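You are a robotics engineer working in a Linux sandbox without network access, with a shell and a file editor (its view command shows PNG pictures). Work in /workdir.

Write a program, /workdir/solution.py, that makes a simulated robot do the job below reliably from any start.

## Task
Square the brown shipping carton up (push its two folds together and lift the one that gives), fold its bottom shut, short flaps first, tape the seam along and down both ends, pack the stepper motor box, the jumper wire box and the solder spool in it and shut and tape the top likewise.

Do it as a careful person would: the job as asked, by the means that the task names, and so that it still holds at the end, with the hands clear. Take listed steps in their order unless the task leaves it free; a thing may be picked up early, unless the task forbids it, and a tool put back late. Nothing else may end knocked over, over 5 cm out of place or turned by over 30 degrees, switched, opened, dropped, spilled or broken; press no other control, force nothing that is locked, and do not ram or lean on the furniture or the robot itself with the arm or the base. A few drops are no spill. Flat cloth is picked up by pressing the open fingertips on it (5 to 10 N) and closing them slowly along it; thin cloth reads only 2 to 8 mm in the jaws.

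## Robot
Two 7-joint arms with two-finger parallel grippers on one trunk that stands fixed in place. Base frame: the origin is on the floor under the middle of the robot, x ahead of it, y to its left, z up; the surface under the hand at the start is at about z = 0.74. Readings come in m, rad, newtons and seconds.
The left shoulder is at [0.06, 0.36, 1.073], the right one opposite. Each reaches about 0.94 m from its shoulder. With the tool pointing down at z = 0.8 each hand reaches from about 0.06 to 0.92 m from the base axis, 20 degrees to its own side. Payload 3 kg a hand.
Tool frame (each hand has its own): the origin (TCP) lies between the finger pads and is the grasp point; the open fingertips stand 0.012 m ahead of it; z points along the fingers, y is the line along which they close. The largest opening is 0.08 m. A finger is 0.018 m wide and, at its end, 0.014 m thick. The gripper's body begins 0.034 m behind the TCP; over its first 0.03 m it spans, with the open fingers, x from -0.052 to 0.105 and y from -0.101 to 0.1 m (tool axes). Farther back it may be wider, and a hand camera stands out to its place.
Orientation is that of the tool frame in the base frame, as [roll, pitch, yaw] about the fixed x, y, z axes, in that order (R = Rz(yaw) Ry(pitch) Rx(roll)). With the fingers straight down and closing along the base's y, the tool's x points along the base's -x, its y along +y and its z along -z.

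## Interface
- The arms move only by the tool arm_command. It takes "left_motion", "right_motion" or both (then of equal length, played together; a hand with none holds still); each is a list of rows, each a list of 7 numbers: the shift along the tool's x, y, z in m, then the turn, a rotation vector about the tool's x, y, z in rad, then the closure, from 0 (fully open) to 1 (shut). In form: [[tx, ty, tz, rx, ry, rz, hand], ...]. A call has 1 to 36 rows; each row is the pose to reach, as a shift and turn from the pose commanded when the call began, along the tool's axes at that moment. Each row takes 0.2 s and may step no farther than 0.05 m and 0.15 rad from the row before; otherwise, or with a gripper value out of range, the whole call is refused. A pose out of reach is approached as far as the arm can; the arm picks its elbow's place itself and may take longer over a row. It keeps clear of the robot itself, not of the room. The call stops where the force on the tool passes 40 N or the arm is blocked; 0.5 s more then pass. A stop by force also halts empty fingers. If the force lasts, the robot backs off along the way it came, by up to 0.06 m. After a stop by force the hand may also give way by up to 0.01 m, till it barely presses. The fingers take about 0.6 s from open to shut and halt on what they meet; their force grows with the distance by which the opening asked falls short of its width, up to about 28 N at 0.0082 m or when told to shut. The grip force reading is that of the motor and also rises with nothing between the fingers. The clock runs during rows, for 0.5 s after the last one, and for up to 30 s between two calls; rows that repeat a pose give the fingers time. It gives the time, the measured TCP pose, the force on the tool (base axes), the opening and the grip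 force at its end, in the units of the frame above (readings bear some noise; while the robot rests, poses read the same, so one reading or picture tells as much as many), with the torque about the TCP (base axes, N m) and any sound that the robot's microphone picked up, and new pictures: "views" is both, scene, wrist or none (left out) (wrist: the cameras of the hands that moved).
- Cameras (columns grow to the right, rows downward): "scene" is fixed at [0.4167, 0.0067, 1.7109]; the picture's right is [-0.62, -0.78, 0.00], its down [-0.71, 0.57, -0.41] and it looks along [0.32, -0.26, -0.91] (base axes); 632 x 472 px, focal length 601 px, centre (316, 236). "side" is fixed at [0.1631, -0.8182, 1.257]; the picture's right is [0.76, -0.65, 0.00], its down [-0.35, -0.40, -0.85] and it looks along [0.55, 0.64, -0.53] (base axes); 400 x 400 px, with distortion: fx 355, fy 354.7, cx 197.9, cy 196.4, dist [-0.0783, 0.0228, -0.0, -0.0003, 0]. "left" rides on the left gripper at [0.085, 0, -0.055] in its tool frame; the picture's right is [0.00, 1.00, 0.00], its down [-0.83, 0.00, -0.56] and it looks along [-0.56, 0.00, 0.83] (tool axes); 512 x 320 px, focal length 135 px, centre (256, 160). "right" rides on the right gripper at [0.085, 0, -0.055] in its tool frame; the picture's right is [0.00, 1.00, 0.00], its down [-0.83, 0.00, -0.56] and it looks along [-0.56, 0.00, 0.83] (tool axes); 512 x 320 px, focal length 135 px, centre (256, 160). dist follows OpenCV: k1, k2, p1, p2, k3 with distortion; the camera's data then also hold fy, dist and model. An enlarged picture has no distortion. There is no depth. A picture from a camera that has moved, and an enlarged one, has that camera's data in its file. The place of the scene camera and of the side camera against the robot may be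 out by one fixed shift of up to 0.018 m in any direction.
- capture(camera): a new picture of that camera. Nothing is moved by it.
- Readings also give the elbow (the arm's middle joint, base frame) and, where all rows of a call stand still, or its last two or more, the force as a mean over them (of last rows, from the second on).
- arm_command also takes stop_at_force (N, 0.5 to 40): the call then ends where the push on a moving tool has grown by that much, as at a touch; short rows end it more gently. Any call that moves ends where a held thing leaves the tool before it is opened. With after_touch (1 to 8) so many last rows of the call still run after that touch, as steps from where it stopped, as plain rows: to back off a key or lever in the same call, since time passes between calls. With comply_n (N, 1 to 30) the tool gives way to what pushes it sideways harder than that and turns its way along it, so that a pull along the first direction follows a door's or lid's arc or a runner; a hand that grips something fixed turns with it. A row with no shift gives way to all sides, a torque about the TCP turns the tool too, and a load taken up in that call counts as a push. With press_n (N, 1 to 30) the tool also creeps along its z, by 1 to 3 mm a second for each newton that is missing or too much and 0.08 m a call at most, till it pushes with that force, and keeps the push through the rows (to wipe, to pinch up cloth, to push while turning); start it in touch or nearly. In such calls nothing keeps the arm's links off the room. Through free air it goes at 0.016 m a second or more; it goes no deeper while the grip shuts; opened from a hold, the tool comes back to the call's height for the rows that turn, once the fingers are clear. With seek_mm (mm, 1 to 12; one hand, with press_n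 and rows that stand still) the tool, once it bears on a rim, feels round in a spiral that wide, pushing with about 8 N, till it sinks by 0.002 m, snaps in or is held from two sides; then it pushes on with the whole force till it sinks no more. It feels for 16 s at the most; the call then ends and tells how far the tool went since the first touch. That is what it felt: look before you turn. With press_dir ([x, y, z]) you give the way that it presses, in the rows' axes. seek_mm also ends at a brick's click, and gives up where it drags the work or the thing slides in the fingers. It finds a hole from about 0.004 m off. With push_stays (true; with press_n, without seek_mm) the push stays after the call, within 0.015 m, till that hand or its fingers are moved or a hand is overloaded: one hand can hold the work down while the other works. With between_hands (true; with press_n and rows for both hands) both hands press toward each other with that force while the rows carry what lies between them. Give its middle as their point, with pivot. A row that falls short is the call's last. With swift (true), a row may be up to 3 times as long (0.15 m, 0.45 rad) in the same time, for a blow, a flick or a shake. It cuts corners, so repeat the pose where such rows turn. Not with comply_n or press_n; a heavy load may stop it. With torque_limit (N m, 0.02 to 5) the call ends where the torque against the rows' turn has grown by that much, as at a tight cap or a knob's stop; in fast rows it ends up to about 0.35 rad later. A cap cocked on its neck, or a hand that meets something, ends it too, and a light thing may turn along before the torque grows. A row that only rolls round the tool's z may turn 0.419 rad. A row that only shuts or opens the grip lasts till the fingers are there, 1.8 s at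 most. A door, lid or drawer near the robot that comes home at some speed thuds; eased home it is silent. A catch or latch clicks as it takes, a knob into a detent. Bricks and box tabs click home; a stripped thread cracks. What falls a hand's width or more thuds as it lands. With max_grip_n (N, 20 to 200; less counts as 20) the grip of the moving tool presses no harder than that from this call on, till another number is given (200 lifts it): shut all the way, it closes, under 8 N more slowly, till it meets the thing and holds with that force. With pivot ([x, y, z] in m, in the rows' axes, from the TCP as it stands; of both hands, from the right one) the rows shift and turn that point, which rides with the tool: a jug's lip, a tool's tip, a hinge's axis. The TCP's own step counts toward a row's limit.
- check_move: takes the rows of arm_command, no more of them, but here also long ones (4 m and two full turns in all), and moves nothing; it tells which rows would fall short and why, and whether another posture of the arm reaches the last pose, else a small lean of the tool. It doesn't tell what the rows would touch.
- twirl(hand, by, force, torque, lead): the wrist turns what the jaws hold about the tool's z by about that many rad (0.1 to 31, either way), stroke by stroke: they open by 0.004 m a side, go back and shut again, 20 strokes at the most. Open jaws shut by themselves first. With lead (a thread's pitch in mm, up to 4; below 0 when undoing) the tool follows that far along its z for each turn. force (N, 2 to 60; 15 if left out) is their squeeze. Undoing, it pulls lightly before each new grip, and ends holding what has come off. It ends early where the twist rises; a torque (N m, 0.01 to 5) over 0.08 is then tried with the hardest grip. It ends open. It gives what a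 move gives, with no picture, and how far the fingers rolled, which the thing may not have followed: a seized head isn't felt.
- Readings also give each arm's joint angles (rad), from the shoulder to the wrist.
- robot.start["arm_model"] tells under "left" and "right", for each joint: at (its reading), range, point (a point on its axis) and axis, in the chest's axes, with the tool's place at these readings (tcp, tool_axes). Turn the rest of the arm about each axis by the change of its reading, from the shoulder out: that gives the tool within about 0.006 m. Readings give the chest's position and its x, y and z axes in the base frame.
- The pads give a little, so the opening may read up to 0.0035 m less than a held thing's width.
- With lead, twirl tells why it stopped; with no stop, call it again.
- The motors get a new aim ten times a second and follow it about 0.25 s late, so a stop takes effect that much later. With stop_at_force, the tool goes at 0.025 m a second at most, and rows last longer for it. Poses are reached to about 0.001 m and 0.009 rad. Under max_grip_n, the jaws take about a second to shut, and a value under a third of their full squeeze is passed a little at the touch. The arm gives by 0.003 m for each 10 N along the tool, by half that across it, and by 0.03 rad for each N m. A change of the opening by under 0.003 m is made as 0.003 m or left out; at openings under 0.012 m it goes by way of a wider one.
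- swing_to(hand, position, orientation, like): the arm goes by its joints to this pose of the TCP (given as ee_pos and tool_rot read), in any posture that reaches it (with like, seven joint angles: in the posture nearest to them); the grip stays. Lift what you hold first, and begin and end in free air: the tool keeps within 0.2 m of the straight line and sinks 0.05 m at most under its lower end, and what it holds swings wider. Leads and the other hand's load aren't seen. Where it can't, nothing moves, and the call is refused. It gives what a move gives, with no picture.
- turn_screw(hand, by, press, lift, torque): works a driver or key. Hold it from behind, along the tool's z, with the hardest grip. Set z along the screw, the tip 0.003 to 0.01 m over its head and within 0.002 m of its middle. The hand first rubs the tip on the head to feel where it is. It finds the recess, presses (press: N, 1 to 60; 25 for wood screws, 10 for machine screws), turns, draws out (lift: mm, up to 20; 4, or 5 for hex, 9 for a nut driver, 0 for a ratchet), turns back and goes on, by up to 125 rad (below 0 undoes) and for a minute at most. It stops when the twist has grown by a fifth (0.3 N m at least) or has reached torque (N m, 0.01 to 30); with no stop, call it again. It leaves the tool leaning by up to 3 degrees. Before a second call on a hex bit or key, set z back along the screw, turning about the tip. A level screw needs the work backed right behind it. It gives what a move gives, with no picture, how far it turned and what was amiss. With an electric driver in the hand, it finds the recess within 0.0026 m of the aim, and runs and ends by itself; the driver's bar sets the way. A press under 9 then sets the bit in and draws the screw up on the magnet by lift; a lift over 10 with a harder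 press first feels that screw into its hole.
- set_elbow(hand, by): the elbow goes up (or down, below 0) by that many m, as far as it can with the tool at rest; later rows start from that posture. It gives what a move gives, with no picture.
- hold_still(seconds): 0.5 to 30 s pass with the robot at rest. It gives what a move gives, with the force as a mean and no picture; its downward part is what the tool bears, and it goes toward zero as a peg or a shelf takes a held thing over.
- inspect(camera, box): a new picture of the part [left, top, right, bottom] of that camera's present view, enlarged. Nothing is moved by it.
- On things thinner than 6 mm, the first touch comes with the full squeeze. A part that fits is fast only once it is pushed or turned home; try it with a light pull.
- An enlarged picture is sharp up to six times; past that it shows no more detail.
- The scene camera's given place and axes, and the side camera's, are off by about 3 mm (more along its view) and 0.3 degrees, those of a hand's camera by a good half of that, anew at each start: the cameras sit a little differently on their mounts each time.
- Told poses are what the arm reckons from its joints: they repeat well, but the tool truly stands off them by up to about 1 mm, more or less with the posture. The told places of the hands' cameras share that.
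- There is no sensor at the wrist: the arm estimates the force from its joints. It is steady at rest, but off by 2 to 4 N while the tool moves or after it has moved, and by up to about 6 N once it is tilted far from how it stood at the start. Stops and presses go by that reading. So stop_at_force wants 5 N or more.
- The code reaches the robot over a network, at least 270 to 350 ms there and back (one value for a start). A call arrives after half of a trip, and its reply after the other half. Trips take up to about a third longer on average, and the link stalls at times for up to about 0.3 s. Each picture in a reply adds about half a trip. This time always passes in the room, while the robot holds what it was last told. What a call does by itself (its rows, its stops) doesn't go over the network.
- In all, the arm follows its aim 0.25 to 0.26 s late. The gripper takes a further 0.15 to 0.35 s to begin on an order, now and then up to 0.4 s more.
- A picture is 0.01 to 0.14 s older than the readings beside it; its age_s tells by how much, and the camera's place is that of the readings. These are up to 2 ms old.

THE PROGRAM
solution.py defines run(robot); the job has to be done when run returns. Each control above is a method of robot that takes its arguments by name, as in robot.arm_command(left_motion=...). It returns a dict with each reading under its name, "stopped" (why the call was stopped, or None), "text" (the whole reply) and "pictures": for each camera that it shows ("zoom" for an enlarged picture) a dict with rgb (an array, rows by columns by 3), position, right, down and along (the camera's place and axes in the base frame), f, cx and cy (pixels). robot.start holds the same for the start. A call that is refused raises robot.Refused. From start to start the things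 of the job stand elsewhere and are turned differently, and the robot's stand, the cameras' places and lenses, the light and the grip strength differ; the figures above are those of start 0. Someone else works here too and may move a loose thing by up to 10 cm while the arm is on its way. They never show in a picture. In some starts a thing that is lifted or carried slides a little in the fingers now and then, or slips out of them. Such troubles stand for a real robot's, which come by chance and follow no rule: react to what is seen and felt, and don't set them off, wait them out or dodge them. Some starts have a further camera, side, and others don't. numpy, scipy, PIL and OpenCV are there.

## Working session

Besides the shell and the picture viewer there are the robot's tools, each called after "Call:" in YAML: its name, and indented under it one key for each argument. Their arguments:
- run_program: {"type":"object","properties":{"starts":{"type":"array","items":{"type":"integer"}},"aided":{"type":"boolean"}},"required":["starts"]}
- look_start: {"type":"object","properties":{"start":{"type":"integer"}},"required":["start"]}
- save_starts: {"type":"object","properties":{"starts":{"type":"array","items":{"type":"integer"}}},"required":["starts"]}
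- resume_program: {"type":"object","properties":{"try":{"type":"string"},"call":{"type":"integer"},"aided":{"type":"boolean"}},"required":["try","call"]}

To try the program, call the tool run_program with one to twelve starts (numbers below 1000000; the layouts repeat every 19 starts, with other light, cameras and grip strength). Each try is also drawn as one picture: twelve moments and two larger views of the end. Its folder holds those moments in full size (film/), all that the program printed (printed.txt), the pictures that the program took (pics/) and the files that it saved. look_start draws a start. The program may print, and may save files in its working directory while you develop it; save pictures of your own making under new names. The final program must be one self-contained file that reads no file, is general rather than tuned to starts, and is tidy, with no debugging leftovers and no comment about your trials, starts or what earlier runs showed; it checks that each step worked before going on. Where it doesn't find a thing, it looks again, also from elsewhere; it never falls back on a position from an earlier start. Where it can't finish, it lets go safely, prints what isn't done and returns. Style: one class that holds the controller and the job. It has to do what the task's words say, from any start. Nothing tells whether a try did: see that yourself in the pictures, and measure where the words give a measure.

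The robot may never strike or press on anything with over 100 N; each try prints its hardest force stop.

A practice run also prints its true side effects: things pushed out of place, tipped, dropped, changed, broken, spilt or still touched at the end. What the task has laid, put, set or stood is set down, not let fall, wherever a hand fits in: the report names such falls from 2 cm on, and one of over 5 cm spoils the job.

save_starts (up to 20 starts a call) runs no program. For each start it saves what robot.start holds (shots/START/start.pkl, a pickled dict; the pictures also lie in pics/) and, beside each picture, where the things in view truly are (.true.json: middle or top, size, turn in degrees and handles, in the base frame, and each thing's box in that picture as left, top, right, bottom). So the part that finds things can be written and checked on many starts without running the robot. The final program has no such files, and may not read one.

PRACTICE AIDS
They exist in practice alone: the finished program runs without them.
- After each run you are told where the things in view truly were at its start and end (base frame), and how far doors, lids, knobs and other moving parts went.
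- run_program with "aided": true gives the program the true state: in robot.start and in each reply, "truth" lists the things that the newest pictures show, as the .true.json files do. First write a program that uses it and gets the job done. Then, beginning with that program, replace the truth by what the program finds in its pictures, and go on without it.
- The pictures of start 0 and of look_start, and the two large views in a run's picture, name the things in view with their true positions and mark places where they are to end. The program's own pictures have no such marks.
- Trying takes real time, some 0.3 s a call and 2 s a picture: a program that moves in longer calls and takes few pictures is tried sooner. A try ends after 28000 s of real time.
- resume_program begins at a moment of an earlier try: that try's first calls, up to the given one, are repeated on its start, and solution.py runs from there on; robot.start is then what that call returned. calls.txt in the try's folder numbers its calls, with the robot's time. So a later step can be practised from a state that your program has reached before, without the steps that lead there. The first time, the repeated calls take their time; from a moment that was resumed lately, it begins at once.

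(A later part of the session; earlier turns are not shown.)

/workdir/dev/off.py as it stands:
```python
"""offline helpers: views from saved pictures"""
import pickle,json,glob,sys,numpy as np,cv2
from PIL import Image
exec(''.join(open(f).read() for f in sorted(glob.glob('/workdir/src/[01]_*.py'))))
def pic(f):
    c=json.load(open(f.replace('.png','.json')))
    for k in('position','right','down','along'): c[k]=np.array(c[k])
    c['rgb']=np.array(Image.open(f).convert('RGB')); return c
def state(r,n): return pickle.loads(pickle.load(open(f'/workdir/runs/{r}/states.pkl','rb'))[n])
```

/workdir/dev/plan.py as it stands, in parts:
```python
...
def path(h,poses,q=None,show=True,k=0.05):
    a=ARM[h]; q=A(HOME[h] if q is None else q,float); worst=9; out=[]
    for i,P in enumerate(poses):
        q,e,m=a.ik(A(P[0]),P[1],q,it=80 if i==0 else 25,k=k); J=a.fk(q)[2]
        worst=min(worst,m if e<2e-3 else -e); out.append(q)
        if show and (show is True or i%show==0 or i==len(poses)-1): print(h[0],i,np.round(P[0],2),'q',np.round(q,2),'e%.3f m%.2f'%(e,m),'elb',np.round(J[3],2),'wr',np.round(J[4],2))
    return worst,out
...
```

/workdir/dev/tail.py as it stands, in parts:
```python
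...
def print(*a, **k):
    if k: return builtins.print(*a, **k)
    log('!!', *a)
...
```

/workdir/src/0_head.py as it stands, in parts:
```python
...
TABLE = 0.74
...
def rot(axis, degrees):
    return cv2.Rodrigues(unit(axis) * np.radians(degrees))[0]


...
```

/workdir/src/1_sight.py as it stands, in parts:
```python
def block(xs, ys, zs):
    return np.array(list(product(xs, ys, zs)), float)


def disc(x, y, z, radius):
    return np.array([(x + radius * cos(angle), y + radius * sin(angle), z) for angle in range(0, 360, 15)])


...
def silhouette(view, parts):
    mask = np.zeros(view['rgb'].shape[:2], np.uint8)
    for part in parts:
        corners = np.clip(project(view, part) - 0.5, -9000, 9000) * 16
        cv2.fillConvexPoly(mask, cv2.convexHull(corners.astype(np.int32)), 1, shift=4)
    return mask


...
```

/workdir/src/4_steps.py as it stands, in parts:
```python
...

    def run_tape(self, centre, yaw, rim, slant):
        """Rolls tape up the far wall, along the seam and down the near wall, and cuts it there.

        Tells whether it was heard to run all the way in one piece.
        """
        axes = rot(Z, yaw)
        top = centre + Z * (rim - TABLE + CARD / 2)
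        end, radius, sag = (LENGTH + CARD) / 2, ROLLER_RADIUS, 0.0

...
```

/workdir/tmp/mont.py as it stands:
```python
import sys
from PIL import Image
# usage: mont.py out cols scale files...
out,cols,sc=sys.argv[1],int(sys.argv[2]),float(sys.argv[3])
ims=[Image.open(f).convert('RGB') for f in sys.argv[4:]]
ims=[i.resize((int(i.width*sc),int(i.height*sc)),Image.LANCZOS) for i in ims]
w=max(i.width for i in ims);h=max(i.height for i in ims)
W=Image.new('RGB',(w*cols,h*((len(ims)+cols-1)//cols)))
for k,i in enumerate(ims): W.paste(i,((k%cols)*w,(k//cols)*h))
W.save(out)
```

View /workdir/tmp/a.png

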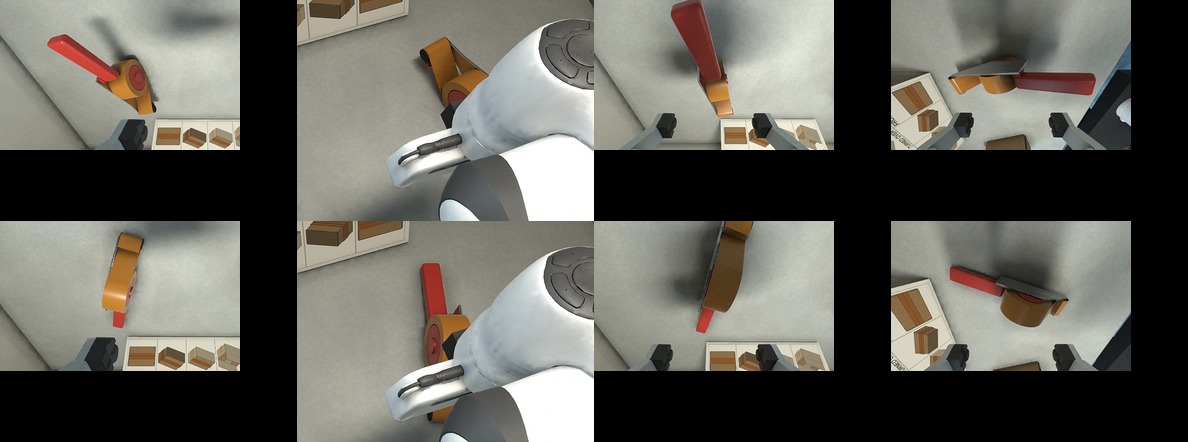

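```bash
cd /workdir; python3 - <<'P'
import sys; sys.path.insert(0,'dev')
from off import *
def rest(turn):
    pitch,h={0:(0,.029),90:(6.3,.018),180:(0,.029),270:(-25.5,.133)}[turn]
    return rot(Y,-pitch)@rot(X,turn),h
H=block((-0.06,0.066),(-0.0115,0.0115),(-0.016,0.016))
ROLL=np.r_[disc(.125,.029,-.024,.055),disc(.125,.029,.024,.055)]
HUB=disc(.125,.029,.025,.037)
RL=np.r_[disc(.235,-.0305,-.024,.012),disc(.235,-.0305,.024,.012)]
ims=[]
for f,(x,y,yaw,turn) in [('060_start6/pics/246',(.497,-.562,13,270)),('060_start6/pics/254',(.497,-.562,13,270)),('060_start6/pics/284',(.708,-.515,162,90)),('060_start6/pics/291',(.708,-.515,162,90)),
   ('058_start6/pics/230',(.553,-.532,10,0)),('058_start6/pics/231',(.553,-.532,10,0))]:
    try: v=pic(f'runs/{f}_zoom.png')
    except Exception as e: print(e); continue
    R,h=rest(turn); im=np.ascontiguousarray(v['rgb'][...,::-1])
    for p in (H,ROLL,HUB,RL):
        m=silhouette(v,[(p@R.T)@rot(Z,yaw).T+(x,y,TABLE+h)])
        cv2.drawContours(im,cv2.findContours(m,cv2.RETR_LIST,cv2.CHAIN_APPROX_NONE)[0],-1,(0,255,255),1)
    ims.append(cv2.resize(im,(560,350)))
while len(ims)%2: ims.append(ims[0]*0)
cv2.imwrite('tmp/a.png',np.vstack([np.hstack(ims[i:i+2]) for i in range(0,len(ims),2)]))
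P
ls runs/058_start6/pics | grep png | tail -28 | tr '\n' ' '
```

```text
[Errno 2] No such file or directory: 'runs/058_start6/pics/230_zoom.json'
227_zoom.png 229_scene.png 230_right.png 231_zoom.png 233_zoom.png 234_right.png 236_right.png 239_right.png 244_zoom.png 245_right.png 249_right.png 251_right.png 253_right.png 256_right.png 257_scene.png 258_zoom.png 260_right.png 263_right.png 265_right.png 267_scene.png 268_left.png 269_right.png 
```

View /workdir/tmp/a.png

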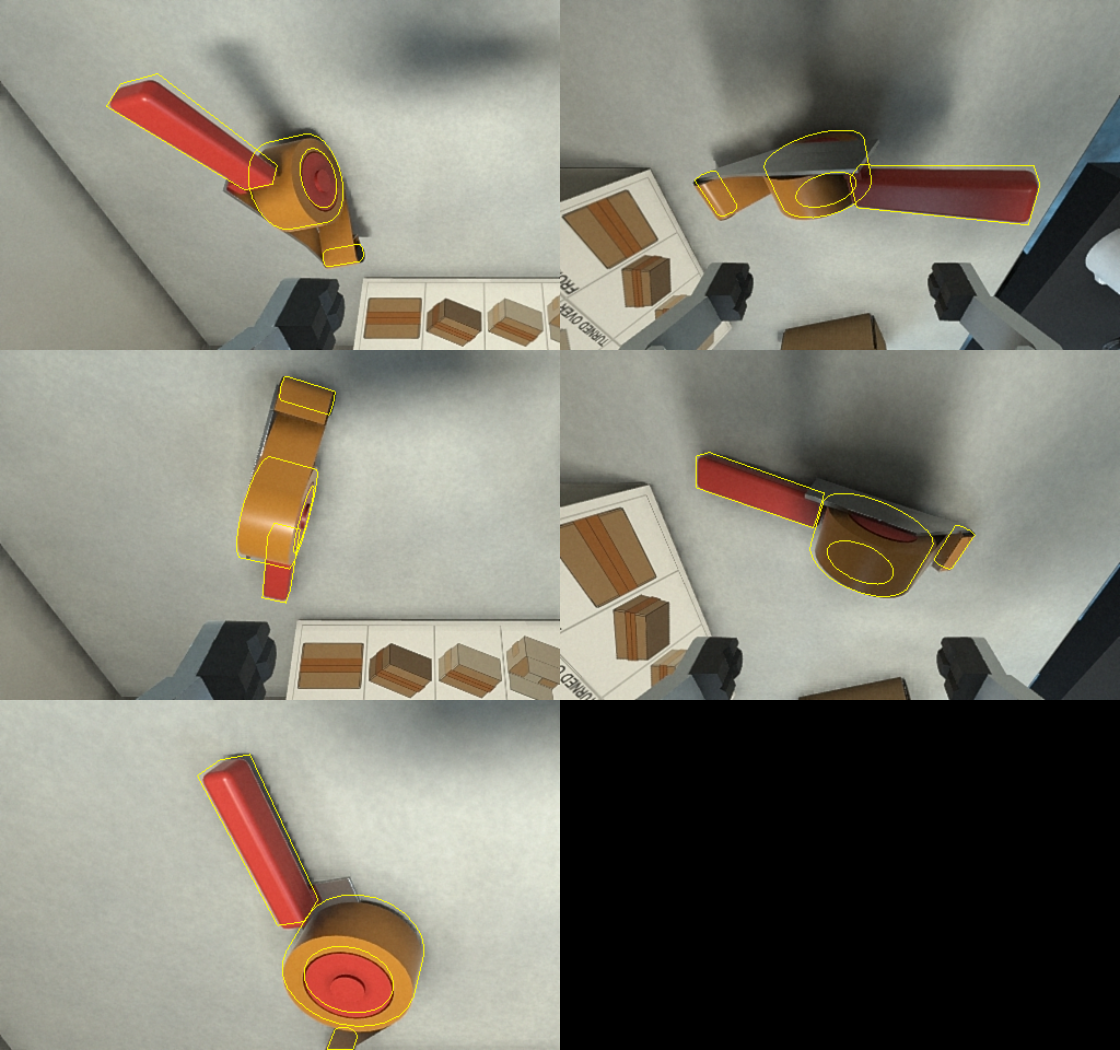

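```bash
cd /workdir; sed -n '/^#209/,$p' runs/057_start0/log.txt | cut -c1-150 | head -24;  sed -n '/^#609/,$p' runs/057_start6/log.txt | cut -c1-150 | head -12; python3 tmp/mont.py tmp/a.png 3 0.62 $(ls runs/057_start0/pics/*.png | tail -9)
```

```text
#209 t339 carry |r e[1,0,1] F[2,0,-3] gap22.1
#210 t343 carry |r e[0,0,0] F[2,1,0] gap0.0 heard: thud stopped in row 15 (right hand): the held thing left the tool; the commanded pose is now the me
#211 t346 release |r e[0,0,0] F[2,1,0]
   m212 loca r q0 (0.608,-0.721,34) d0 tape gun
#212 t347 put_gun_back |r e[-1,0,-1] F[2,-1,-1]
#213 t350 go_home |r e[0,0,-1] F[2,0,-3]
#214 t353 go_home |r e[0,0,0] F[2,-2,1]
#215 t354 locate |r e[0,0,0] F[2,-2,1]
   s216 scene q83 (0.809,-0.074,209) tape gun
   m217 loca r q28 (0.821,-0.086,201) d17 tape gun
   s218 right q0 
#219 t358 locate |r e[0,0,-1] F[2,0,0]
   s220 scene q84 (0.810,-0.074,209) tape gun
   m221 loca r q77 (0.810,-0.070,210) d4 tape gun
!! Starting over, since a move was cut short (a pose is out of reach).
#222 t363 fetch_gun |r e[0,0,0] F[2,-3,0] LIM q[0.46,0.5,-0.26,1.8,0.16,0.86,2.08] right hand out of reach, approached as far as the arm can: row 14 (
#223 t365 back_off |l e[0,0,0] F[-2,0,1] |r e[0,0,0] F[1,-2,-1] LIM q[0.56,0.39,-0.39,1.72,0.16,1.06,2.07] left hand out of reach, approached as far a
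#224 t368 go_home |l e[0,0,0] F[-1,1,0] |r e[0,0,0] F[1,-1,2] LIM q[1.88,0.2,-1.75,2.21,0.23,0.98,1.95]
#225 t371 go_home |l e[0,-1,0] F[0,0,0]
#226 t375 go_home |r e[0,0,0] F[0,0,1]
   m229 loca slr q91 (0.586,-0.054,23,4,80,52) d4 standing err(1,-3,0.2) T bbf:53 bw:93 fbf:53 lbf:93 rbf:95
#230 t380 hold_flaps_s |l e[1,-1,0] F[-1,2,1]
   m233 conf slr q91 (0.589,-0.050,23,4,80,52) d5 standing err(5,1,0.2) T bbf:53 bw:93 fbf:53 lbf:93 rbf:95
#234 t383 hold_flaps_s |l e[-1,0,0] F[-1,1,1]
#609 t1131 carry |r e[0,0,0] F[0,-3,1] gap0.0 heard: thud stopped in row 14 (right hand): the held thing left the tool; the commanded pose is now the 
#610 t1133 release |r e[-1,0,0] F[0,-3,1]
   m611 loca r q0 (0.556,-0.532,10) d0 tape gun
#611 t1135 put_gun_back |r e[0,0,0] F[2,-2,0]
#612 t1136 go_home |r e[0,0,-1] F[2,-2,0]
#613 t1139 go_home |r e[0,0,0] F[2,0,0]
#614 t1140 locate |r e[0,0,0] F[1,0,0]
   s615 scene q0 
   s616 right q0 
#617 t1144 locate |r e[0,0,0] F[-1,1,0]
   s618 scene q0 
   s619 right q72 (0.763,-0.114,211) tape gun
```

View /workdir/tmp/a.png

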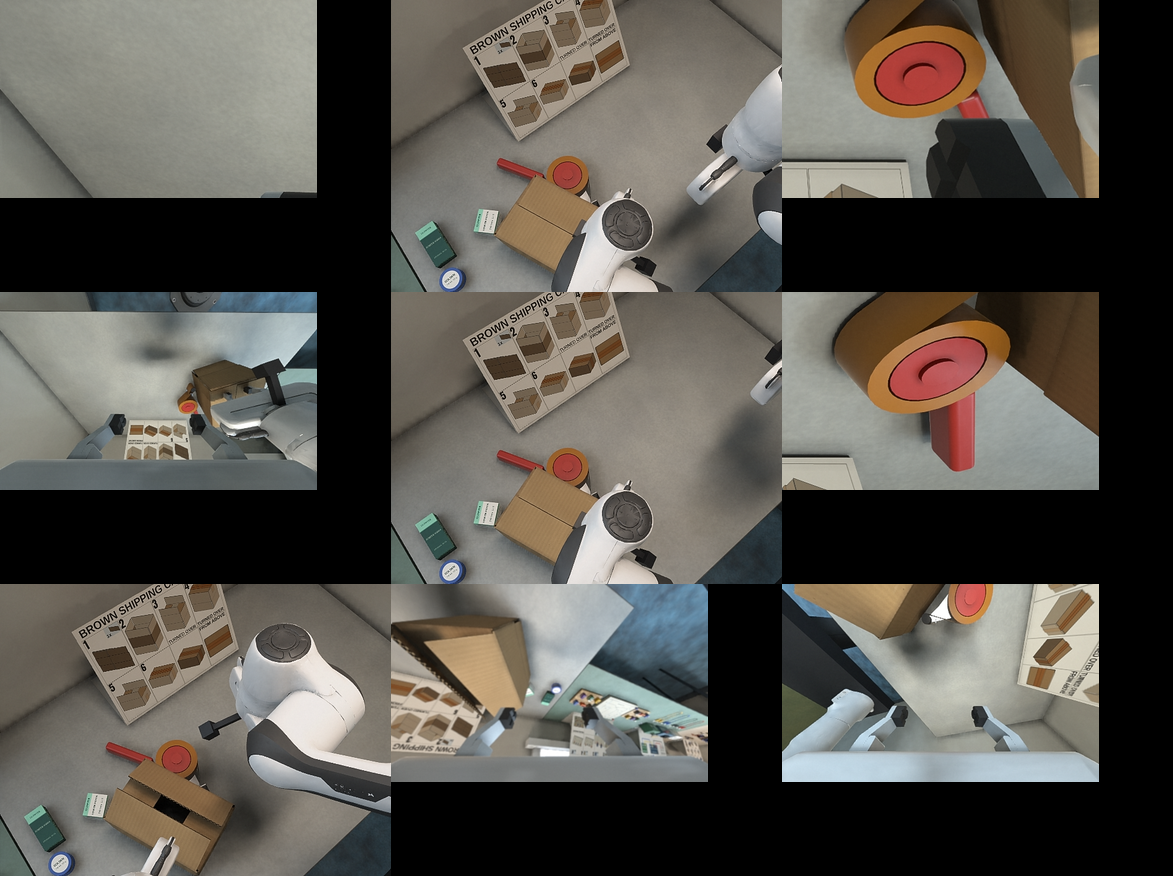

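```bash
cd /workdir; for s in 3 5 7 11; do echo "start $s"; grep -E "^#[0-9]+ t[0-9]+ (run_tape|roll) \|r|tape gun err" runs/057_start$s/log.txt | sed -E 's/^#[0-9]+ t[0-9]+ //; s/ \|r//; s/gap22.[0-9]//; s/heard: //; s/run_tape/T/; s/^roll/R/; s/.*tape gun err/\n/' | tr '\n' ';' | sed 's/;;/\n/g; s/ ;/;/g' | grep "T e"; done
```

```text
start 3
;(4,2,0.7);T e[0,0,0] F[-2,1,0];R e[0,0,0] F[2,3,-3]  rip;R e[0,0,0] F[-1,1,0]  rip;T e[0,0,1] F[-1,1,4]  rip;R e[-1,0,1] F[0,1,4]  rip, rip, rip, rip;R e[-1,-1,0] F[-6,0,-1]  rip;R e[-2,0,-1] F[-4,1,-1]  rip;T e[-1,0,0] F[-4,0,-2]  snap;T e[0,0,0] F[-2,2,-2] 
(3,3,0.1);T e[0,0,1] F[-1,1,-2];R e[0,0,0] F[1,3,-3]  rip;R e[0,0,0] F[-1,2,0]  rip, rip;T e[0,0,2] F[-1,2,4];R e[0,0,1] F[-1,3,3]  rip, rip, rip, rip;R e[-2,0,0] F[-6,-2,0]  rip;R e[-1,-1,-1] F[-6,-1,0]  rip;T e[-1,0,1] F[-2,0,-2]  snap;T e[0,0,1] F[-2,2,-2];
start 5
;(1,-1,0.2);T e[-1,-1,0] F[-2,-2,-4];R e[2,0,1] F[4,1,-7]  rip;R e[0,0,1] F[-2,-2,0]  rip, rip;T e[0,0,2] F[-2,-2,3]  rip;R e[0,0,2] F[-1,-2,5]  rip, rip, rip, rip;R e[-2,0,0] F[-8,-4,-4]  rip;R e[-2,0,-1] F[-8,-3,-4]  rip;T e[-1,-1,-1] F[-5,-3,-5]  snap;T e[0,0,0] F[0,-1,-5] 
(0,-1,0.4);T e[0,0,1] F[-2,-2,-6]  hardest press of base, trunk or arm so far: 41 N;R e[1,1,0] F[4,-1,-5]  rip hardest press of base, trunk or arm so far: 41 N;R e[0,0,1] F[-2,-1,-1]  rip, rip hardest press of base, trunk or arm so far: 41 N;T e[0,0,2] F[-2,-1,3]  hardest press of base, trunk or arm so far: 41 N;R e[0,0,1] F[0,-4,4]  rip, rip, rip, rip hardest press of base, trunk or arm so far: 41 N;R e[-3,-1,-1] F[-8,-5,-4]  rip hardest press of base, trunk or arm so far: 41 N;R e[-2,-1,0] F[-9,-4,-3]  rip hardest press of base, trunk or arm so far: 41 N;T e[-1,0,0] F[-4,-3,-5]  snap hardest press of base, trunk or arm so far: 41 N;T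 e[-1,-1,-1] F[-1,-2,-3]  hardest press of base, trunk or arm so far: 41 N;
start 7
;(5,0,0.5);T e[0,0,0] F[1,-1,-2];R e[1,0,1] F[6,3,-5]  rip;R e[0,0,0] F[1,1,-4]  rip, rip;T e[0,0,2] F[1,0,3]  rip;R e[0,0,1] F[1,-2,5]  rip, rip, rip, rip;R e[-2,0,-1] F[-5,-2,-2]  rip;R e[-2,-1,-1] F[-4,0,-2]  rip;T e[0,0,1] F[-3,-2,-4]  snap;T e[0,0,1] F[0,0,-4] 
(6,0,0.5);T e[0,0,0] F[1,0,-3];R e[1,0,0] F[6,3,-5]  rip;R e[0,0,-1] F[1,0,-3]  rip, rip;T e[0,0,1] F[0,0,4];R e[0,0,1] F[1,0,5]  rip, rip, rip, rip;R e[-2,0,0] F[-7,-2,-1]  rip;R e[-2,-1,-1] F[-5,-2,-2]  rip;T e[-1,0,-1] F[-3,-2,-4]  snap;T e[0,0,0] F[0,0,-3];
start 11
;(2,1,-0.4);T e[0,0,0] F[0,-2,-3];R e[1,0,0] F[5,1,-3]  rip, rip;R e[0,0,3] F[0,-2,9]  rip, rip, rip;T e[0,0,2] F[0,-1,5];R e[0,0,1] F[0,-1,4]  rip, rip, rip, rip;R e[-2,0,-1] F[-4,-4,-3]  rip;R e[-2,0,-1] F[-4,-4,-1]  rip;T e[-1,0,0] F[-2,-4,-3]  snap;T e[1,-1,-1] F[1,-2,-3] 
(2,1,-0.2);T e[0,0,0] F[0,0,-2];R e[1,0,0] F[4,2,-3]  rip;R e[-1,1,4] F[1,0,8]  rip, rip;T e[0,1,3] F[0,0,7];R e[0,0,1] F[-1,-1,3]  rip, rip, rip, rip;R e[-2,-1,0] F[-6,-3,-2]  rip;R e[-2,0,0] F[-5,-3,-3]  rip;T e[-1,0,1] F[-4,-3,-2]  snap;T e[-1,0,0] F[0,-1,-2];
```

```bash
cd /workdir; grep -h "out of reach" runs/05[5-7]*/log.txt | grep "^#" | cut -c1-330 | head -5; sed -n '/^#222/,/^#226/p' runs/057_start0/log.txt | cut -c1-100; grep -h -B1 -A3 "blocked" runs/05*/log.txt | cut -c1-260 | head -8
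```

```text
#222 t363 fetch_gun |r e[0,0,0] F[2,-3,0] LIM q[0.46,0.5,-0.26,1.8,0.16,0.86,2.08] right hand out of reach, approached as far as the arm can: row 14 (row 14: the arm would meet the other arm; short by 0.
#223 t365 back_off |l e[0,0,0] F[-2,0,1] |r e[0,0,0] F[1,-2,-1] LIM q[0.56,0.39,-0.39,1.72,0.16,1.06,2.07] left hand out of reach, approached as far as the arm can: row 6 (row 6: the arm would meet the other arm; short by 0.021
#244 t397 fetch_gun |r e[0,0,0] F[2,-3,0] LIM q[0.41,0.48,-0.21,1.82,0.13,0.85,2.07] right hand out of reach, approached as far as the arm can: row 14 (row 14: the arm would meet the other arm; short by 0.
#246 t403 go_home |l e[0,0,0] F[0,0,1] |r e[0,0,0] F[0,-1,2] LIM q[1.48,0.04,-1.32,2.17,0.05,0.96,2.07] right hand out of reach, approached as far as the arm can: row 4 (row 4: joint 7 at its end (1 is at the shoulder); shor
#621 t1150 fetch_gun |r e[0,0,0] F[1,0,0] LIM q[0.66,0.48,-0.49,1.92,0.3,0.82,2.06] right hand out of reach, approached as far as the arm can: row 15 (row 15: the arm would meet the other arm; short by 0.
#222 t363 fetch_gun |r e[0,0,0] F[2,-3,0] LIM q[0.46,0.5,-0.26,1.8,0.16,0.86,2.08] right hand out of
#223 t365 back_off |l e[0,0,0] F[-2,0,1] |r e[0,0,0] F[1,-2,-1] LIM q[0.56,0.39,-0.39,1.72,0.16,1.06
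#224 t368 go_home |l e[0,0,0] F[-1,1,0] |r e[0,0,0] F[1,-1,2] LIM q[1.88,0.2,-1.75,2.21,0.23,0.98,1.
#225 t371 go_home |l e[0,-1,0] F[0,0,0]
#226 t375 go_home |r e[0,0,0] F[0,0,1]
RES -90 0 3 0.06 [0.38 0.38 1.14] [ 0.2  -0.3   1.36] 
#90 t168 main |l e[0,0,0] F[-1,0,1] gap0.0 |r e[0,0,0] F[0,-1,0] gap0.0 stopped in row 1 (left hand): the arm was blocked (arm near the other arm); the commanded pose is now the measured one
#92 t170 main |l e[0,0,0] F[-1,-1,2] gap0.0 |r e[0,0,0] F[2,0,0] gap0.0
#93 t172 go_home |l e[0,0,-1] F[0,-2,0] |r e[0,0,0] F[1,1,0]
#94 t176 go_home |l e[0,0,1] F[2,-1,0]
--
   m307 take l q87 (0.826,0.126,182) d8 jumper w err(4,-1,-0.0)
!! Starting over, since a move was cut short (stopped in row 5 (left hand): the arm was blocked (forearm on something outside); the commanded pose is now the measured one).
```

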